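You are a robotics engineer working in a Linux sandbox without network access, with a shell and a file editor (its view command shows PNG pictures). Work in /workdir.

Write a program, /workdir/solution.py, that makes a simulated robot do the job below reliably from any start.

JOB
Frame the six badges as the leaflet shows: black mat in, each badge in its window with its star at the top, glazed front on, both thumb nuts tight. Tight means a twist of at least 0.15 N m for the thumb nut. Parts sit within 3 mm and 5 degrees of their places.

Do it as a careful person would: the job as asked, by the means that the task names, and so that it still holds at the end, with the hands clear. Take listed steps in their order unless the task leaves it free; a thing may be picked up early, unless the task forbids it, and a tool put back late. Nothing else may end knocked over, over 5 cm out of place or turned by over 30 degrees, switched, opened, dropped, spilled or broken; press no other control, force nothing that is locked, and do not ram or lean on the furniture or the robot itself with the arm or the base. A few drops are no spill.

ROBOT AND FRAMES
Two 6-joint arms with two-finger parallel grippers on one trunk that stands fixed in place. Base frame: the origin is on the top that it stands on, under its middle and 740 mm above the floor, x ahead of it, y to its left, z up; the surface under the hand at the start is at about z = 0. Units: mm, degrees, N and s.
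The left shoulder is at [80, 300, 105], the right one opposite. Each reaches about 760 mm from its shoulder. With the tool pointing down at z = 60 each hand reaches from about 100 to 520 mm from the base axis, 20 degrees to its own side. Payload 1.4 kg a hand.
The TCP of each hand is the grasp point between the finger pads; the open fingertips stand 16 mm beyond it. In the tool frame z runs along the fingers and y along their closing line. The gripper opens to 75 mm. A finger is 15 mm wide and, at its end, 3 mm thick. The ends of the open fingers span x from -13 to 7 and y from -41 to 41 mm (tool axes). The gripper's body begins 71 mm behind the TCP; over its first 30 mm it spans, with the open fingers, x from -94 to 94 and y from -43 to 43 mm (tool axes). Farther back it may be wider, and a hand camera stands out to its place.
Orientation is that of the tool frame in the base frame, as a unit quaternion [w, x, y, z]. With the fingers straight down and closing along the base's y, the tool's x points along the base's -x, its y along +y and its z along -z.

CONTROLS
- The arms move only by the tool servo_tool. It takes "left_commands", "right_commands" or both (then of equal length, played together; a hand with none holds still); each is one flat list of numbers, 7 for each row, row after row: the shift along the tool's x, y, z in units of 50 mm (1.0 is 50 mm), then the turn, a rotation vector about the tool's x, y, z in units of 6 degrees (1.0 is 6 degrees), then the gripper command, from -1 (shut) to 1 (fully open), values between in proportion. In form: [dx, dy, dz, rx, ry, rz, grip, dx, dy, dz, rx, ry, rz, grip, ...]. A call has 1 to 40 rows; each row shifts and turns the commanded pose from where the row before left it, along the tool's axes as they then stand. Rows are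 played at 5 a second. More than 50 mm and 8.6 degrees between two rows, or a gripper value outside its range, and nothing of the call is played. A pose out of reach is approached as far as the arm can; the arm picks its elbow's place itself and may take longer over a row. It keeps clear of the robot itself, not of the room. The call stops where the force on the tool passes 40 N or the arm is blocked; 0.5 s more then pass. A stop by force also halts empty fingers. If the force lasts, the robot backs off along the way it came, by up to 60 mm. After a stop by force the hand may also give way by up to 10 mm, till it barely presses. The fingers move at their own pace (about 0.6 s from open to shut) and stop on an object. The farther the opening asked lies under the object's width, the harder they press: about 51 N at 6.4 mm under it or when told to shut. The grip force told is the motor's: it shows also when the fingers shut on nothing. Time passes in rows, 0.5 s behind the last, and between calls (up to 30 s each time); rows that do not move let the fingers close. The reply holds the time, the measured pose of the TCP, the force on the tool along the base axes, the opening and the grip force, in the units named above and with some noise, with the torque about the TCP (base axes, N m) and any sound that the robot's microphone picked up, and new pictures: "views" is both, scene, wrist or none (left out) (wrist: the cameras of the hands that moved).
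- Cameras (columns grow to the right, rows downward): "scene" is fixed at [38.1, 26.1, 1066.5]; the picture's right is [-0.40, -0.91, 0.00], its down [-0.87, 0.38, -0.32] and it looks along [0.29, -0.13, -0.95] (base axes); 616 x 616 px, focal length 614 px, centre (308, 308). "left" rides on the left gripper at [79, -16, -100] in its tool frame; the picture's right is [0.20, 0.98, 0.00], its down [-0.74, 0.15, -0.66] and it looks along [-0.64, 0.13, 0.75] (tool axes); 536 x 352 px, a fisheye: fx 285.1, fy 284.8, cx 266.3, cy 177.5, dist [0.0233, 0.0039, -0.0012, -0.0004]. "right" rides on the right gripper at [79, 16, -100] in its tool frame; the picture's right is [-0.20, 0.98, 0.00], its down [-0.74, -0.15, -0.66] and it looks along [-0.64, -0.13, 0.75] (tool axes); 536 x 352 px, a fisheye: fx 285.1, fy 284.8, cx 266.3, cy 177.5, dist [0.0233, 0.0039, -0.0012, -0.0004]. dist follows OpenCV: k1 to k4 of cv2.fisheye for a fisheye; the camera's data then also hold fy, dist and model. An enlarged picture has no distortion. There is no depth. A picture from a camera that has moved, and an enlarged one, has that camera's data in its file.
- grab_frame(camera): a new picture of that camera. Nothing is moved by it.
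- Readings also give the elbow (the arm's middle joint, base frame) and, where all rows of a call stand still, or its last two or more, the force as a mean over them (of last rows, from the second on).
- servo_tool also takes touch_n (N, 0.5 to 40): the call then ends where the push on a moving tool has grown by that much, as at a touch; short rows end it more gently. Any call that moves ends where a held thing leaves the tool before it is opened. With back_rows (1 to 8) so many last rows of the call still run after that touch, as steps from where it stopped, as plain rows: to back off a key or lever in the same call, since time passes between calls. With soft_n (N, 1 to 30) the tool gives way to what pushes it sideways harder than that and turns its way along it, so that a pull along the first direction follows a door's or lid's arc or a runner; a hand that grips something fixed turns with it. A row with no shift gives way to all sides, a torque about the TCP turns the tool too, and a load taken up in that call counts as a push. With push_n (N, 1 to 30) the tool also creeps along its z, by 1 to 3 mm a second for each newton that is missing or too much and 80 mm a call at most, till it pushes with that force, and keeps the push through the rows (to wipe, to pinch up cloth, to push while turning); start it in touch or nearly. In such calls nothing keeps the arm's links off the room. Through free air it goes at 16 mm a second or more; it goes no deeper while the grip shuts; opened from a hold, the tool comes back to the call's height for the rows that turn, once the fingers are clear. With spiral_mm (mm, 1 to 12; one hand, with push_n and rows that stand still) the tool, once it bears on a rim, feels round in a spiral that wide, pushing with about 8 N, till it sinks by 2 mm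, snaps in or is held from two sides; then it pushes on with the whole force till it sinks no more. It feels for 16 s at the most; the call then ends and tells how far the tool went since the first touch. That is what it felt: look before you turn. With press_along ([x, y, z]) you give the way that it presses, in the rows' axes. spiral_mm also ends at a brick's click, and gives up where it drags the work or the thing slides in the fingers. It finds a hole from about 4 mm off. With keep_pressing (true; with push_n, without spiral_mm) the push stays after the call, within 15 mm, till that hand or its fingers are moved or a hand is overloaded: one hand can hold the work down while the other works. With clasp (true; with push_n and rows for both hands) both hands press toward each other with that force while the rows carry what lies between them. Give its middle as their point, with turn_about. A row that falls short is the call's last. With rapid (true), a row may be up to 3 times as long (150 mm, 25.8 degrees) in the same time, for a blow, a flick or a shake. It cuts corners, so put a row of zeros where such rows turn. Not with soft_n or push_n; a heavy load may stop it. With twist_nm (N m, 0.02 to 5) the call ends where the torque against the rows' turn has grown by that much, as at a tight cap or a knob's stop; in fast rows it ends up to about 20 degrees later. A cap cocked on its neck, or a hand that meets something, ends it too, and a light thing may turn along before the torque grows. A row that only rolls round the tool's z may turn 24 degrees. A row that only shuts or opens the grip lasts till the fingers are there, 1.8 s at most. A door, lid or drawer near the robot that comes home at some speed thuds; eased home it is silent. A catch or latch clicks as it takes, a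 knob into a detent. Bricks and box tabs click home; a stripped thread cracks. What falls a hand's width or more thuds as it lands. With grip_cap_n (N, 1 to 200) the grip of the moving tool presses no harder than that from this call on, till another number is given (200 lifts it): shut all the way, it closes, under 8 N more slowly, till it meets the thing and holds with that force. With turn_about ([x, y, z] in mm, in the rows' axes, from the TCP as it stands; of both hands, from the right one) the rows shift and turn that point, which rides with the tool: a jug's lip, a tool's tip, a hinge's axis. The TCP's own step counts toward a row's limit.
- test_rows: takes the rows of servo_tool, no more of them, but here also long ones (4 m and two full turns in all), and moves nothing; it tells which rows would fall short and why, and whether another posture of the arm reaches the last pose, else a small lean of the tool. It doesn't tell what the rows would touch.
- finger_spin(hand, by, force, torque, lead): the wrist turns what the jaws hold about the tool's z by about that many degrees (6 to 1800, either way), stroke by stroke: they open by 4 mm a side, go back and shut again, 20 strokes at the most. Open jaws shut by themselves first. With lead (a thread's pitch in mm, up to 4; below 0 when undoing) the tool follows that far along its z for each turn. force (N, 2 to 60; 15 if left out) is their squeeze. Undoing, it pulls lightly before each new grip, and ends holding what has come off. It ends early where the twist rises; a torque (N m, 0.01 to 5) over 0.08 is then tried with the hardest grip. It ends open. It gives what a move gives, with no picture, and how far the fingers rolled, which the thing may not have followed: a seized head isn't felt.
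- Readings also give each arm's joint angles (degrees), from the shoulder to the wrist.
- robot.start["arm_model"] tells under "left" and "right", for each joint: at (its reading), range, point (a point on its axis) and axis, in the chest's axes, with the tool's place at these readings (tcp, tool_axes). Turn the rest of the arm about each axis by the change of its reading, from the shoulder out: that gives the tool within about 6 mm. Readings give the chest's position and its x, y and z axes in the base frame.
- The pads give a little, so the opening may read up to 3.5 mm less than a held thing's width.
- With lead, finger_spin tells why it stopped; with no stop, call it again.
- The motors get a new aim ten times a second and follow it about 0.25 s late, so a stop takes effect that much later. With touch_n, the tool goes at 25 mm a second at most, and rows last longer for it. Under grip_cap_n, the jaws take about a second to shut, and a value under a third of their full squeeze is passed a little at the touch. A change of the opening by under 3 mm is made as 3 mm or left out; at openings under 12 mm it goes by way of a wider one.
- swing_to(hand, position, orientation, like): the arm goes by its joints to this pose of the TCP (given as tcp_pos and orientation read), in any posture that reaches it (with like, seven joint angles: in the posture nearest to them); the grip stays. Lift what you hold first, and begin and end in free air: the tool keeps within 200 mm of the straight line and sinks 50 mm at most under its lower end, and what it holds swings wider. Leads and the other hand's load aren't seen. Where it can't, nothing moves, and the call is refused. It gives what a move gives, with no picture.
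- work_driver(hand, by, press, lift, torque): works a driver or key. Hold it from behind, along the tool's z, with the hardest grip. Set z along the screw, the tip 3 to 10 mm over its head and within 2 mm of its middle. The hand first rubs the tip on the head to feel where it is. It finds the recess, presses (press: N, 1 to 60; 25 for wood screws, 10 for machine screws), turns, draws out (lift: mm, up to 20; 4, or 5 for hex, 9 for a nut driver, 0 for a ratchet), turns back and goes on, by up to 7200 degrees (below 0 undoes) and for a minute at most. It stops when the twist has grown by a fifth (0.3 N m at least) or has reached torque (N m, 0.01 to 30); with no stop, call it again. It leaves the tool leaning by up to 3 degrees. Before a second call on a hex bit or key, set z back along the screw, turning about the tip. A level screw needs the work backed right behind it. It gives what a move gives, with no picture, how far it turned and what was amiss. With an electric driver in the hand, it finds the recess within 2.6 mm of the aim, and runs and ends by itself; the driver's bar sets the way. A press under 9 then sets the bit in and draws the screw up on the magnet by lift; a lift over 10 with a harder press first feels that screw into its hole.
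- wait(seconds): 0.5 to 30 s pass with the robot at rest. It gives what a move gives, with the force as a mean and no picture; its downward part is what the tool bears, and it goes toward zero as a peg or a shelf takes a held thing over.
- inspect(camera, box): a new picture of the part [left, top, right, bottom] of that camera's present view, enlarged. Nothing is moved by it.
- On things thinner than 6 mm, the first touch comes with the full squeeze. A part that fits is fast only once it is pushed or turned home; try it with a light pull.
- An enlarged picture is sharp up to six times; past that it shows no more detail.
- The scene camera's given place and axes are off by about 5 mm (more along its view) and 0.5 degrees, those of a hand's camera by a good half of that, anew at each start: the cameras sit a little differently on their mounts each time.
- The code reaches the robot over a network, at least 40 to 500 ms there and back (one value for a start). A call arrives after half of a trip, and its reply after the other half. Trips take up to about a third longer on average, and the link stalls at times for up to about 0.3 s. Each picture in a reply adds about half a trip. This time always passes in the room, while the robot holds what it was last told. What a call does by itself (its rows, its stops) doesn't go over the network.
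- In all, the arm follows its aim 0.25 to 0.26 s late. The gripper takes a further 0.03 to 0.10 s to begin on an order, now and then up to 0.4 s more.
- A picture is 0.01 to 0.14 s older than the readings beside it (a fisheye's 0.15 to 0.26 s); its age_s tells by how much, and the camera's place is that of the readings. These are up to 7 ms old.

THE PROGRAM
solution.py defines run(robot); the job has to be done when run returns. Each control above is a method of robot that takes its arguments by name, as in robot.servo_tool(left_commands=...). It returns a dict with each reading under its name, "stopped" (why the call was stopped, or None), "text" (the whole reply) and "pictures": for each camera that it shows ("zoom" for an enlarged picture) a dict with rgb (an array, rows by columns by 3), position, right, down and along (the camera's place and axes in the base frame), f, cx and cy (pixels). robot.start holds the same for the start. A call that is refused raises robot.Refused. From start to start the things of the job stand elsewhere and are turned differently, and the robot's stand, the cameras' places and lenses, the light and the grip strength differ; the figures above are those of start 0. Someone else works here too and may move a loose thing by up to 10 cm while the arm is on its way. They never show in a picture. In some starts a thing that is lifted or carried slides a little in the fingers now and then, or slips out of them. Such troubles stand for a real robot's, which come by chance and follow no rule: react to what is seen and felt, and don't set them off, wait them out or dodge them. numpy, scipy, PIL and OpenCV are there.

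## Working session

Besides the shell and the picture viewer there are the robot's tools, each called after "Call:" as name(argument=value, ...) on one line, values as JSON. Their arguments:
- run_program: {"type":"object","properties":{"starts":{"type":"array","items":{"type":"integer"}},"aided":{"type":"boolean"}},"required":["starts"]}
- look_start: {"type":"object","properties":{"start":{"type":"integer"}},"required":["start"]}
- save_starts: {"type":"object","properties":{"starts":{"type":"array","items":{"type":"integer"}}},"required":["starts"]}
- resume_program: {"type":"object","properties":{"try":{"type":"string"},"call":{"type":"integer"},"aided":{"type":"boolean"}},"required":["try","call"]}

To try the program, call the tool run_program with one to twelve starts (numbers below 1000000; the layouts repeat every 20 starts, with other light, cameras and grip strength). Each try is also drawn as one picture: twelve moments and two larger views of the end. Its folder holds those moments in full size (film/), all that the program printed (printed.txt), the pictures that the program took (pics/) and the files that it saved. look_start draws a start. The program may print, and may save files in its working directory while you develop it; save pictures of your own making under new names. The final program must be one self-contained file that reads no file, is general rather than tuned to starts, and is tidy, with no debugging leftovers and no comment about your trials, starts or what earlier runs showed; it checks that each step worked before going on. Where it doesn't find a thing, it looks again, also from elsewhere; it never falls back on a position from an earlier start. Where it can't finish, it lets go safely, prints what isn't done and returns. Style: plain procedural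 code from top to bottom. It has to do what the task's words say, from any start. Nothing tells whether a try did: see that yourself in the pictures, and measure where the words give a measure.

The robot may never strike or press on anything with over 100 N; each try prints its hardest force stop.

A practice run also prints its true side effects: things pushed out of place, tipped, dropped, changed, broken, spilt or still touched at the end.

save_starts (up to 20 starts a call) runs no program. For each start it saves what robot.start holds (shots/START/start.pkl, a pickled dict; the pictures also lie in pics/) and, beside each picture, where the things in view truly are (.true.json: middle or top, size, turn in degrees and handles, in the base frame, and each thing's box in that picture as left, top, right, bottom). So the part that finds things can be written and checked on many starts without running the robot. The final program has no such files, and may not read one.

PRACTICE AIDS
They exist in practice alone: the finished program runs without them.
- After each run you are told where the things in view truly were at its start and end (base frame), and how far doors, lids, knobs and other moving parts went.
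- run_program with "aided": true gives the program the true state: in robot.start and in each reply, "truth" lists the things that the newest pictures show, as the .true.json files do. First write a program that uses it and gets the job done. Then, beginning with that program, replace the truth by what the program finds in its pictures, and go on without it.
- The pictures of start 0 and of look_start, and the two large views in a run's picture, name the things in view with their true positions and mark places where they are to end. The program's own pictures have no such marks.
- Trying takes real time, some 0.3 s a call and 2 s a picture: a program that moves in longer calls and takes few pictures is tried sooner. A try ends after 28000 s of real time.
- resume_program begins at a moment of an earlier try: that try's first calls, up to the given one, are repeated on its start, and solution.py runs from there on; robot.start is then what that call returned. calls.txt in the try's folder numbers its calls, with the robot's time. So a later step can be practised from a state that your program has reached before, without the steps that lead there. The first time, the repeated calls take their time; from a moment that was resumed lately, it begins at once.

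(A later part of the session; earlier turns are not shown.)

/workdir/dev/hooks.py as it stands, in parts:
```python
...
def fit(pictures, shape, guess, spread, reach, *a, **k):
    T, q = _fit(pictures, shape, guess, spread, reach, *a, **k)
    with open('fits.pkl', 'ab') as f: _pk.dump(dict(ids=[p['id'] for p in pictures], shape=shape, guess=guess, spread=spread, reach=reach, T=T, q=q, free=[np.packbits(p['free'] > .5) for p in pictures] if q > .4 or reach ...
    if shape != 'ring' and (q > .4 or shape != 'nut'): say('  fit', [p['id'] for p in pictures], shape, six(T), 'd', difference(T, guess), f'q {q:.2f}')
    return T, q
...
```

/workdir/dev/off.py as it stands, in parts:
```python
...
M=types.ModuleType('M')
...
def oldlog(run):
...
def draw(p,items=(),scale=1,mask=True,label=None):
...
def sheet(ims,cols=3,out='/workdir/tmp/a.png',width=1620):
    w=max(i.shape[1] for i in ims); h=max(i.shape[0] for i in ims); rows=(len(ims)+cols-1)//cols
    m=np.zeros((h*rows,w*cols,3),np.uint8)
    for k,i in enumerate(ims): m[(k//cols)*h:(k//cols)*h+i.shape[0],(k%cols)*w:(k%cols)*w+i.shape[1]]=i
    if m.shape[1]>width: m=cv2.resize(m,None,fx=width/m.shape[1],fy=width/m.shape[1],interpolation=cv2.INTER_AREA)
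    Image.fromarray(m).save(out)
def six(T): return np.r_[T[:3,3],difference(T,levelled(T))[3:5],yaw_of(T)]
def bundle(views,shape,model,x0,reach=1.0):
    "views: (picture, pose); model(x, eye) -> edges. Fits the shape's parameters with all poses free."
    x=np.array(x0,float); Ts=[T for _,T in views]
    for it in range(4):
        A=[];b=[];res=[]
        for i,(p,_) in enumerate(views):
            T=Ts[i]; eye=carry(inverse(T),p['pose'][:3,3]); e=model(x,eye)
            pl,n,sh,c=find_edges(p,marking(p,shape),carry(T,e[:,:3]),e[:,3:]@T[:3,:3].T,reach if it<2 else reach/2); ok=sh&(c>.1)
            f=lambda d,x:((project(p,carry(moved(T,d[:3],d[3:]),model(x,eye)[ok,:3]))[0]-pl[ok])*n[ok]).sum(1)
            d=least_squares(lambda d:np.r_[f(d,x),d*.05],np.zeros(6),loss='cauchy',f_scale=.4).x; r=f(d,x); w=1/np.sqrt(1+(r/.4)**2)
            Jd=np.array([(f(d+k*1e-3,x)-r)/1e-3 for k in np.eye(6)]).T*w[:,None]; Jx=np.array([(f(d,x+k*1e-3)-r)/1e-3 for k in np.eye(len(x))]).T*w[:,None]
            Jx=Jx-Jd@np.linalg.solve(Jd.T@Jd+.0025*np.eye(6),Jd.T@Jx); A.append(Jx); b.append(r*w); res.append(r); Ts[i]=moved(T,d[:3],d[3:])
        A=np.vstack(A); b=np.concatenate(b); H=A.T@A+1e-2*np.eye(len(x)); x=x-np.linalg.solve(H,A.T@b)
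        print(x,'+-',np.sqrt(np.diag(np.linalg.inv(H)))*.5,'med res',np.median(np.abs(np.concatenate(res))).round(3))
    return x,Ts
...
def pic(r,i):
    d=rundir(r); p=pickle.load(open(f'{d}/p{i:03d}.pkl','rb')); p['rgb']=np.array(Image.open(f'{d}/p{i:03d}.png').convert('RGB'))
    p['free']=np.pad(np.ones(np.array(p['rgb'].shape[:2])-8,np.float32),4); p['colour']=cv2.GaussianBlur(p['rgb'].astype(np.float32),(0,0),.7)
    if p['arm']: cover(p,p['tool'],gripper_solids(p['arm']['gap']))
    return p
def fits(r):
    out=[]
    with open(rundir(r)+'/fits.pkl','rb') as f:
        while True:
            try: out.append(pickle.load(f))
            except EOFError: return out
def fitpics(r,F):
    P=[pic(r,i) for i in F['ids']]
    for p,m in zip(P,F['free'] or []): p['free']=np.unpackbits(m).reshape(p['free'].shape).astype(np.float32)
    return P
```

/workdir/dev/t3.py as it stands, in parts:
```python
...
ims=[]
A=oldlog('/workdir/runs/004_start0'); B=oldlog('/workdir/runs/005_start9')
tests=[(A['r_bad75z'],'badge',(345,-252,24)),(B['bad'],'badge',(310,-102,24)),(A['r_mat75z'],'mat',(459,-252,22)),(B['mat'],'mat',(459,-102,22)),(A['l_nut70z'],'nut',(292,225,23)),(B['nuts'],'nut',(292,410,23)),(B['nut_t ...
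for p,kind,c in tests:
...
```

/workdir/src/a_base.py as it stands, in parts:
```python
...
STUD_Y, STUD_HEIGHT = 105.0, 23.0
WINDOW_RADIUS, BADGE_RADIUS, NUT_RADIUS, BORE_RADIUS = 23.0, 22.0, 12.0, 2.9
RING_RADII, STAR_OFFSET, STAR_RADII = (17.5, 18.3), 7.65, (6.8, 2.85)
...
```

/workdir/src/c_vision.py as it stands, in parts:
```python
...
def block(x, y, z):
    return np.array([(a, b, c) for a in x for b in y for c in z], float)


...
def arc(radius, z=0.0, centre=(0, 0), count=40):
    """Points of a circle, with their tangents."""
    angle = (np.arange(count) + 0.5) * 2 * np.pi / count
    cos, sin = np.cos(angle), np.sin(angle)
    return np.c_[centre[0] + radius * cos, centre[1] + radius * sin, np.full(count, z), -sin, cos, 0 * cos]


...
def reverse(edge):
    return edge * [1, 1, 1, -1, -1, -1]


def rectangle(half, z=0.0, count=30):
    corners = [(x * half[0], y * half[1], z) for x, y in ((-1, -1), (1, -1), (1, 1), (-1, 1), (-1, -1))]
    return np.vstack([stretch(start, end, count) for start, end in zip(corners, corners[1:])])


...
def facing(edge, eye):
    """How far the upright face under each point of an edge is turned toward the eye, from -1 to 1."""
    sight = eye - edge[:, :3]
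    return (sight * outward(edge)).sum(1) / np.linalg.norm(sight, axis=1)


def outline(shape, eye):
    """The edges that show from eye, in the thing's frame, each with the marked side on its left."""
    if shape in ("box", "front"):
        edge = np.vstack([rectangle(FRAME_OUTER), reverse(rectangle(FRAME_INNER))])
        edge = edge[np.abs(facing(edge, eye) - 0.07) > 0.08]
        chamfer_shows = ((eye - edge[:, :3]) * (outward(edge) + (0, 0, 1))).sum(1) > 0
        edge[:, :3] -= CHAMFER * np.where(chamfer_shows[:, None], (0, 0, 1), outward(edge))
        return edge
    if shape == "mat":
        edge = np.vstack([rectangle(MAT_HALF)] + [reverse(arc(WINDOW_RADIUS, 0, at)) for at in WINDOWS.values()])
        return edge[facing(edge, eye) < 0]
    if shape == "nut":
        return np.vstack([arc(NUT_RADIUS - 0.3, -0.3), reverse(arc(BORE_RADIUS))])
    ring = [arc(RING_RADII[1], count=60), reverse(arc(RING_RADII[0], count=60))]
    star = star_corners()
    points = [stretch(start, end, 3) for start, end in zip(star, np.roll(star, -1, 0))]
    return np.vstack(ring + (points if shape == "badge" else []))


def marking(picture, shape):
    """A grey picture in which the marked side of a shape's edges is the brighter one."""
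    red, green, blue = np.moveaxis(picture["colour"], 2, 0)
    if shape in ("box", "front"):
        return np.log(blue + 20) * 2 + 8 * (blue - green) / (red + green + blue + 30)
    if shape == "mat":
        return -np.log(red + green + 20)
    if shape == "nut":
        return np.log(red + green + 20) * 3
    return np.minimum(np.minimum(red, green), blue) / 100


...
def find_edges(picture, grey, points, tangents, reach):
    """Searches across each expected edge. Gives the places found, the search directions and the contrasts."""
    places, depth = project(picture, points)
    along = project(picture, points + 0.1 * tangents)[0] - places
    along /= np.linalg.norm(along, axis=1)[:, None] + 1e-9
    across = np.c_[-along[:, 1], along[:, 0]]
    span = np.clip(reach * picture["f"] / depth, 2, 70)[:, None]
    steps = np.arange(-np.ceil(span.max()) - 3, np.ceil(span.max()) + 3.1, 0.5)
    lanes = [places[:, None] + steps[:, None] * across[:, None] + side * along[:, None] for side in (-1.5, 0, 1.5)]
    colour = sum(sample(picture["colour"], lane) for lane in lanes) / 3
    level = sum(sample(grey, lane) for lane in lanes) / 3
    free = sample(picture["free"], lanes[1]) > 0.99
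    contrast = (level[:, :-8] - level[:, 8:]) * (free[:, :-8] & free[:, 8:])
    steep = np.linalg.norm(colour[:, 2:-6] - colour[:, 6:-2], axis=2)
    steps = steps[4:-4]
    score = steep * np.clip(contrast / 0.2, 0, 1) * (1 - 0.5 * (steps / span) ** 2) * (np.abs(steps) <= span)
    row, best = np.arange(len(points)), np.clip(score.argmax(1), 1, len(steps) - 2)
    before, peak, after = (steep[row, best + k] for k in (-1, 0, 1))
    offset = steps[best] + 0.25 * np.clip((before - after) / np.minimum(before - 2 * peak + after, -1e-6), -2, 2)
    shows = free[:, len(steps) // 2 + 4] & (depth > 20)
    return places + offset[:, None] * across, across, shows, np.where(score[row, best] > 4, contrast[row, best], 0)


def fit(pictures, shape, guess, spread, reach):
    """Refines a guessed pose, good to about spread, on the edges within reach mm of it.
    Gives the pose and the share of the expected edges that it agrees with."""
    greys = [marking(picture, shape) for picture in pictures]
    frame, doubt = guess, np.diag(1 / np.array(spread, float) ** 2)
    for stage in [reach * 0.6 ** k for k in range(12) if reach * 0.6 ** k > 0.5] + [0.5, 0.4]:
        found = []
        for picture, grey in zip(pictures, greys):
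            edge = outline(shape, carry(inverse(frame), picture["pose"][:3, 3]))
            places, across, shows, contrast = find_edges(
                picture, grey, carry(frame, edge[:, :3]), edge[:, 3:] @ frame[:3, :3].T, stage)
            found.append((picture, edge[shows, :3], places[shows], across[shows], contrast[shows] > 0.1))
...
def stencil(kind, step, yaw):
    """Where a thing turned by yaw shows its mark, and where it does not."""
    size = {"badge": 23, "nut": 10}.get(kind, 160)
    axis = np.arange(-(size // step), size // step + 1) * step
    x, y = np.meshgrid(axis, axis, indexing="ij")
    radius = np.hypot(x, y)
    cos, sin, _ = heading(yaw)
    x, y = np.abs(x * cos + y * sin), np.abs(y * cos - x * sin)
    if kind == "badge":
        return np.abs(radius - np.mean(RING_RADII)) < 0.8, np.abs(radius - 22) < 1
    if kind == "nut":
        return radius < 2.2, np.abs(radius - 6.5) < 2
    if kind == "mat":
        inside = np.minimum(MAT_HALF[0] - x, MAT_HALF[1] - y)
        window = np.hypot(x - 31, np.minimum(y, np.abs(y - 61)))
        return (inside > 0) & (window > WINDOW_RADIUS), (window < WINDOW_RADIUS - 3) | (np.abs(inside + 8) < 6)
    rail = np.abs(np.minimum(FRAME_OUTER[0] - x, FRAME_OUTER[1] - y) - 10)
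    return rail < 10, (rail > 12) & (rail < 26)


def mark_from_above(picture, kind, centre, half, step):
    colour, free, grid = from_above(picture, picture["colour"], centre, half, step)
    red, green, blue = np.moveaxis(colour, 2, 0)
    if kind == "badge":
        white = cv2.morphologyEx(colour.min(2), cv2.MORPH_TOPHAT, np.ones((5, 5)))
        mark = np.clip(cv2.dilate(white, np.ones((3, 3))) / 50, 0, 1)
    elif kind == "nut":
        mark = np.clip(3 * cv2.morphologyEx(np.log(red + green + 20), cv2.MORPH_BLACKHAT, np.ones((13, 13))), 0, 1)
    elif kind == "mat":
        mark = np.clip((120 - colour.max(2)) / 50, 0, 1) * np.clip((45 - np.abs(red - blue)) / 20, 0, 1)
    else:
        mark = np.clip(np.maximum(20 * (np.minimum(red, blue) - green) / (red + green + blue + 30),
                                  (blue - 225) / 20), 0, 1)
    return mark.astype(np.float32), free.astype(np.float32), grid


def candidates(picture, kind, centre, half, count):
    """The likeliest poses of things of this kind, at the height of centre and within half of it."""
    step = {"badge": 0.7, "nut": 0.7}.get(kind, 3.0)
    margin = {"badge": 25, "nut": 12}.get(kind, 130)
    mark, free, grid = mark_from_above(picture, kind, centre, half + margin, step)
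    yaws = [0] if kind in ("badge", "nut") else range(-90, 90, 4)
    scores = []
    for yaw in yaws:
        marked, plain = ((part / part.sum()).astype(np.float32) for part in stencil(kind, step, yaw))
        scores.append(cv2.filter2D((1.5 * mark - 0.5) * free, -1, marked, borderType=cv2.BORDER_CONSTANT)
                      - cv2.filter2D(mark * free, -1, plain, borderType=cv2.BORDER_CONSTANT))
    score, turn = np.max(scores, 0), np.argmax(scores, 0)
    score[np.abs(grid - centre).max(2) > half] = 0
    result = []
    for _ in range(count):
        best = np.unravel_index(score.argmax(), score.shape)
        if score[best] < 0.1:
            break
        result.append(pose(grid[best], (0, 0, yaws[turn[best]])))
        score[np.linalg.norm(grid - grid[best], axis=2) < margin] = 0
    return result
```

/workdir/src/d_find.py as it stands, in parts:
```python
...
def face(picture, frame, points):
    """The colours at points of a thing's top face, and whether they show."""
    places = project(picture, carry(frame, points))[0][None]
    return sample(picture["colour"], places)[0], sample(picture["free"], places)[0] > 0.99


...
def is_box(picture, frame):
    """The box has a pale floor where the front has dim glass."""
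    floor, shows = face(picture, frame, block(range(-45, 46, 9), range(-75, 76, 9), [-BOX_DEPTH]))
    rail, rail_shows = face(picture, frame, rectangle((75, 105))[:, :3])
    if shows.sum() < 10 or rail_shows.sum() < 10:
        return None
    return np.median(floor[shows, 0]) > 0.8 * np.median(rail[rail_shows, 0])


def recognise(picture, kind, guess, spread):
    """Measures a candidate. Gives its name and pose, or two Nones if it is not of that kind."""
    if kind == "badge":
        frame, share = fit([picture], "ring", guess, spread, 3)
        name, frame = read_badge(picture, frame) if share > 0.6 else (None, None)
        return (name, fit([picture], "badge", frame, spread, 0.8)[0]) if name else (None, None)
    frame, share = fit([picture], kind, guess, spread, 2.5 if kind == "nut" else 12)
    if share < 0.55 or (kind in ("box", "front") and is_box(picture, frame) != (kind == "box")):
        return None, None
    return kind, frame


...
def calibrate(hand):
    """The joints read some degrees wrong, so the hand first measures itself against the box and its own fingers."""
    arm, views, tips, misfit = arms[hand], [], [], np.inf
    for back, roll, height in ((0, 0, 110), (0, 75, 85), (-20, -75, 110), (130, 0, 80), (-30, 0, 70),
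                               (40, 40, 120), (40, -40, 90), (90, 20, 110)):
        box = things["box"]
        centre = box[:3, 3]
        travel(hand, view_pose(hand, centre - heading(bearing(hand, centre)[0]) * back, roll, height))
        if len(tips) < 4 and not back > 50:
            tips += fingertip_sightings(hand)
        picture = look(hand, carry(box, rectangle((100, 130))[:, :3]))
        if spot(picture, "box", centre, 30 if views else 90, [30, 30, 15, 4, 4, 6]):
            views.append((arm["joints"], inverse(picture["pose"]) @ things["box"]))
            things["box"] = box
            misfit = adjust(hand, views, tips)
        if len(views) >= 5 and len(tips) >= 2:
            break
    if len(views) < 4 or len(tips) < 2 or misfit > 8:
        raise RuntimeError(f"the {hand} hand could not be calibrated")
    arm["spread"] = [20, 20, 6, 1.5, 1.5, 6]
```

View /workdir/tmp/a.png

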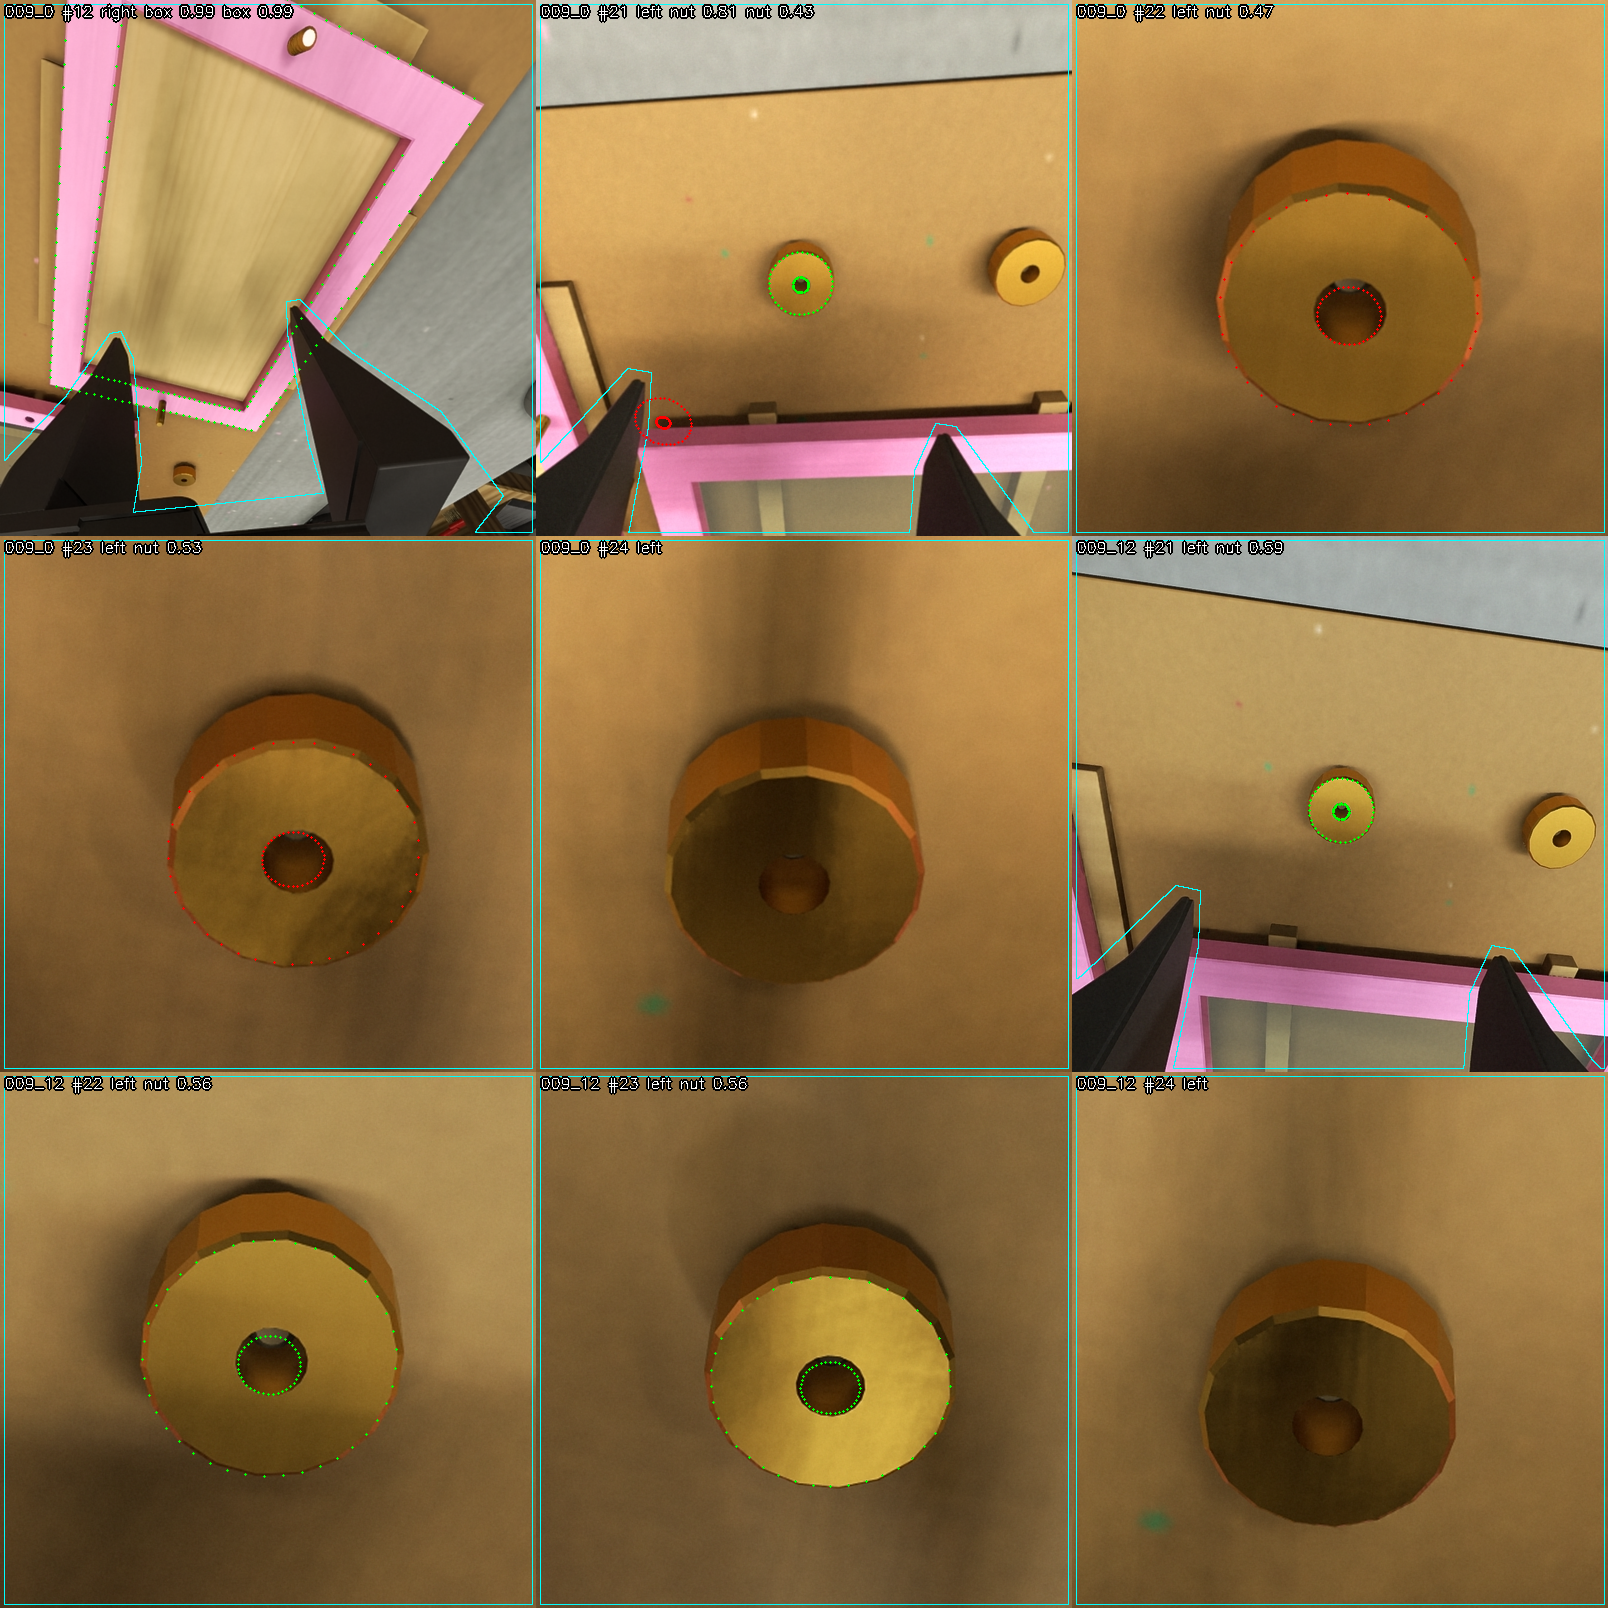

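```bash
cd /workdir/dev; cat > t4.py <<'E'
from off import *
A=oldlog('/workdir/runs/004_start0'); B=oldlog('/workdir/runs/005_start9')
P=[pic('009_0',21),pic('009_0',23),pic('009_0',24),pic('009_12',22),A['l_nut70z'],B['nuts']]
ims=[]
for f in (lambda r,g,b:(np.log((g+8)/(r+8))+.75)/.7, lambda r,g,b:(-np.log((b+8)/(r+8))-.5)/1.1):
    for p in P:
        r,g,b=np.moveaxis(p['colour'],2,0); ims.append(np.repeat(np.uint8(np.clip(f(r,g,b),0,1)*255)[:536,:536,None],3,2))
sheet(ims,6)
for r,i,sh in(('009_0',12,'box'),('009_0',3,'box'),('009_0',1,'box'),('009_3',3,'box'),('009_3',7,'box'),('009_0',20,'front'),('009_12',20,'front')):
    p=pic(r,i); F=[f for f in fits(r) if i in f['ids']][0]
    fl,s=face(p,F['T'],block(range(-45,46,9),range(-75,76,9),[-13])); ra,s2=face(p,F['T'],rectangle((75,105))[:,:3]); print(r,i,sh,np.median(fl[s],0),np.median(ra[s2],0))
for p,c,sh in((A['l_fr80z'],(439,268,34),'front'),(B['front'],(439,418,34),'front'),(oldlog('/workdir/runs/006_start0')['left3'],(342,10,27),'box')):
    T=fit([p],sh,candidates(p,sh,np.array(c,float),50,1)[0],[20,20,10,4,4,6],12)[0]
    fl,s=face(p,T,block(range(-45,46,9),range(-75,76,9),[-13])); ra,s2=face(p,T,rectangle((75,105))[:,:3]); print(sh,np.median(fl[s],0),np.median(ra[s2],0))
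E
python3 t4.py
```

```text
009_0 12 box [194.79 167.35 103.42] [249.39 174.4  208.95]
009_0 3 box [253.85 226.88 151.6 ] [254.15 211.16 248.69]
009_0 1 box [254.38 240.58 182.52] [254.32 210.65 251.04]
009_3 3 box [254.49 253.24 184.27] [254.57 220.73 254.41]
009_3 7 box [248.22 229.11 157.08] [254.25 207.92 253.86]
009_0 20 front [156.67 138.91  98.53] [254.34 211.82 250.4 ]
009_12 20 front [157.7  146.44 112.39] [254.35 219.59 254.04]
front [192.34 173.26 128.14] [254.6  245.51 253.98]
front [113.17 103.88  74.78] [223.73 162.38 198.04]
box [254.5  246.43 164.14] [254.4  224.98 254.02]
```

View /workdir/tmp/a.png

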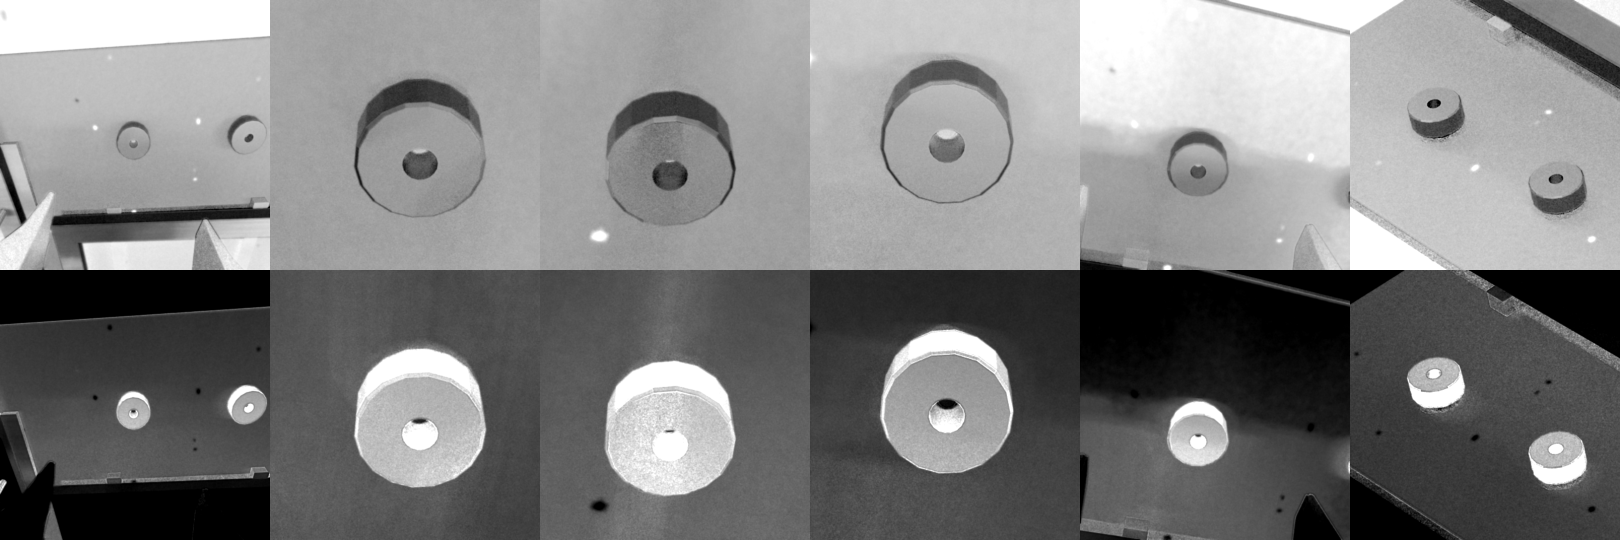

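```bash
cd /workdir; python3 - <<'E'
s=open('src/c_vision.py').read()
s=s.replace('''        return np.vstack([arc(NUT_RADIUS - 0.3, -0.3), reverse(arc(BORE_RADIUS))])
''','''        rim, foot, bore = arc(NUT_RADIUS, -0.6), arc(NUT_RADIUS, -NUT_GRIP), arc(BORE_RADIUS, count=30)
        return np.vstack([rim[facing(rim, eye) < 0], reverse(rim[facing(rim, eye) > 0.2]),
                          foot[facing(foot, eye) > 0.1], bore[facing(bore, eye) < 0.1]])
''')
s=s.replace('''def marking(picture, shape):
    """A grey picture in which the marked side of a shape's edges is the brighter one."""
    red, green, blue = np.moveaxis(picture["colour"], 2, 0)''','''def marking(colour, shape):
    """A grey picture in which the marked side of a shape's edges is the brighter one."""
    red, green, blue = np.moveaxis(colour, 2, 0)''')
s=s.replace('        return np.log(red + green + 20) * 3\n','        return np.log((red + 8) / (blue + 8)) * 2\n')
s=s.replace('greys = [marking(picture, shape) for picture in pictures]','greys = [marking(picture["colour"], shape) for picture in pictures]')
s=s.replace('''    steep = np.linalg.norm(colour[:, 2:-6] - colour[:, 6:-2], axis=2)
''','''    steep = np.maximum(np.linalg.norm(colour[:, 2:-6] - colour[:, 6:-2], axis=2), 30 * (level[:, 2:-6] - level[:, 6:-2]))
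''')
s=s.replace('''    size = {"badge": 23, "nut": 10}.get(kind, 160)''','''    size = 23 if kind in ("badge", "nut") else 160''')
s=s.replace('''        return radius < 2.2, np.abs(radius - 6.5) < 2''','''        return radius < 11, np.abs(radius - 19) < 4''')
s=s.replace('''        mark = np.clip(3 * cv2.morphologyEx(np.log(red + green + 20), cv2.MORPH_BLACKHAT, np.ones((13, 13))), 0, 1)
''','''        brass = marking(colour, "nut")
        ground = cv2.medianBlur(np.uint8(np.clip(brass * 60, 90, 255)), 81) / 60
        mark = np.clip((brass - ground - 0.15) / 0.3, 0, 1)
''')
s=s.replace('''margin = {"badge": 25, "nut": 12}.get(kind, 130)''','''margin = 25 if kind in ("badge", "nut") else 130''')
s=s.replace('''    step = {"badge": 0.7, "nut": 0.7}.get(kind, 3.0)
    margin = 25 if kind in ("badge", "nut") else 130
''','''    step, margin, yaws = (0.7, 25, [0]) if kind in ("badge", "nut") else (3.0, 130, range(-90, 90, 4))
''').replace('''    yaws = [0] if kind in ("badge", "nut") else range(-90, 90, 4)
''','')
open('src/c_vision.py','w').write(s)
s=open('src/d_find.py').read()
s=s.replace("np.median(floor[shows, 0]) > 0.8 * np.median(rail[rail_shows, 0])","np.median(floor[shows, 1]) > 0.83 * np.median(rail[rail_shows, 1])")
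s=s.replace('2.5 if kind == "nut" else 12','5 if kind == "nut" else 12')
s=s.replace('''((0, 0, 110), (0, 75, 85), (-20, -75, 110), (130, 0, 80), (-30, 0, 70),
                               (40, 40, 120), (40, -40, 90), (90, 20, 110))''','''((0, 0, 110), (-10, 75, 85), (-20, -75, 110), (70, 20, 135), (-45, 0, 70),
                               (20, 40, 120), (20, -40, 90), (0, -20, 130))''')
s=s.replace("if len(tips) < 4 and not back > 50:","if len(tips) < 4:")
open('src/d_find.py','w').write(s)
s=open('src/a_base.py').read()
s=s.replace("WINDOW_RADIUS, BADGE_RADIUS, NUT_RADIUS, BORE_RADIUS = 23.0, 22.0, 12.0, 2.9","WINDOW_RADIUS, BADGE_RADIUS = 23.0, 22.0\nNUT_RADIUS, NUT_GRIP, BORE_RADIUS = 11.88, 9.5, 3.1")
open('src/a_base.py','w').write(s)
s=open('dev/off.py').read().replace("marking(p,shape)","marking(p['colour'],shape)"); open('dev/off.py','w').write(s)
E
cd dev; cat > t5.py <<'E'
from off import *
A=oldlog('/workdir/runs/004_start0'); B=oldlog('/workdir/runs/005_start9')
P=[(pic(r,i),pic(r,22)['things']['nut'][:2,3]) for r in('009_0','009_12') for i in(21,22,23,24)]+[(A['l_nut70z'],(292,225)),(B['nuts'],(292,410)),(B['nut_top'],(292,455)),(B['nut_side'],(292,375))]
ims=[];V=[]
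for p,c in P:
    it=[]
    for g in candidates(p,'nut',np.r_[c,23.],100,5):
        T,q=fit([p],'nut',g,[20,20,6,1.5,1.5,6],5); print(len(ims),six(g)[:2],six(T),round(q,2)); it.append(('nut',T,(0,255,0) if q>.55 else (255,0,0)))
        if q>.7: V.append((p,T))
    ims.append(draw(p,it))
sheet(ims,4)
def model(x,eye):
    mk=lambda ch,h,b:(arc(NUT_RADIUS,-ch),arc(NUT_RADIUS,-h),arc(b,count=30))
    r0,f0,b0=mk(.6,9.5,3.1); r,f,b=mk(*x)
    return np.vstack([r[facing(r0,eye)<0],reverse(r[facing(r0,eye)>.2]),f[facing(f0,eye)>.1],b[facing(b0,eye)<.1]])
x,Ts=bundle(V,'nut',model,[.6,9.5,3.1],.7); print(np.array([six(T) for T in Ts])[:,2])
V=[(fitpics(r,F)[0],F['T']) for r in('009_0','009_12') for F in fits(r) if F['shape']=='badge']
for p,c in((A['r_bad75z'],(345,-252,24)),(B['bad'],(310,-102,24))):
    for g in candidates(p,'badge',np.array(c,float),110,6):
        n,T=recognise(p,'badge',g,[20,20,10,4,4,6])
        if n: V.append((p,T))
def model(x,eye):
    M.RING_RADII=(17.9-x[0],17.9+x[0]); M.STAR_OFFSET=x[1]; M.STAR_RADII=tuple(x[2:4]); return outline('badge',eye)
x,Ts=bundle(V,'badge',model,[.4,7.65,6.8,2.85],.5); print(np.array([six(T) for T in Ts])[:,2])
E
python3 t5.py
```

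```text
0 [292.01 305.97] [297.25 311.25  15.45  -1.71   1.99  -0.13] 0.88
0 [291.31 228.97] [295.2  228.81  21.54   0.05   0.5   -0.  ] 0.8
0 [397.71 143.57] [393.76 138.96  22.98   0.01  -0.04  -0.  ] 0.24
1 [289.91 229.67] [296.05 229.36  21.1    0.44   0.43   0.02] 0.94
1 [315.81 210.07] [311.52 212.52  22.6   -0.02  -0.06  -0.  ] 0.06
2 [294.11 224.07] [296.23 227.82  20.98   0.27   0.5   -0.  ] 1.0
3 [296.21 233.87] [298.31 228.38  20.75   0.67   0.05   0.02] 0.84
3 [323.51 218.47] [319.46 221.07  22.83  -0.01   0.01  -0.  ] 0.04
4 [296.6  344.76] [299.43 349.11  18.96  -1.99   2.    -0.08] 0.9
4 [297.3  266.36] [297.82 267.36  22.45   0.05   0.82  -0.  ] 0.74
5 [292.4  266.36] [296.8  266.83  21.48   0.36   0.77  -0.11] 0.92
6 [295.9  264.96] [296.98 268.48  20.8   -1.07   1.25  -0.21] 0.85
7 [295.2  271.26] [297.19 266.88  21.06   0.35  -0.08   0.01] 0.92
8 [286.7 229.5] [291.97 230.74  19.72   0.39   2.65  -0.05] 0.93
8 [338.5 195.2] [341.55 194.28  22.24   0.05   0.04  -0.  ] 0.16
9 [286.7 374.6] [287.54 375.92  26.68   0.53  -0.04   0.01] 0.96
9 [287.4 455.1] [287.33 455.29  27.34   0.41  -0.24   0.01] 0.96
10 [283.9 446.2] [283.42 447.37  26.67  -1.09   2.24  -0.3 ] 0.99
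11 [262.9 435.5] [287.31 447.06  12.81  -2.88   2.24  -0.06] 0.97
[0.52 9.41 3.17] +- [0.03 0.04 0.02] med res 0.347
[0.49 9.38 3.2 ] +- [0.02 0.04 0.01] med res 0.331
[0.49 9.37 3.23] +- [0.02 0.03 0.01] med res 0.279
[0.51 9.36 3.24] +- [0.02 0.03 0.01] med res 0.306
[64.46 21.3  20.75 20.82 21.12 21.89 22.23 21.47 20.96 21.14 19.65 27.67 28.69 26.9  12.96]
[0.49 7.22 7.19 2.84] +- [0.01 0.04 0.12 0.05] med res 0.282
[0.5  7.19 7.31 2.81] +- [0.01 0.02 0.09 0.03] med res 0.088
[0.5  7.19 7.37 2.8 ] +- [0.01 0.02 0.09 0.03] med res 0.081
[0.5  7.19 7.39 2.79] +- [0.01 0.02 0.09 0.03] med res 0.08
[23.31 22.74 22.7  22.49 20.19 26.83 26.59 26.82 26.8  27.04 26.72]
```

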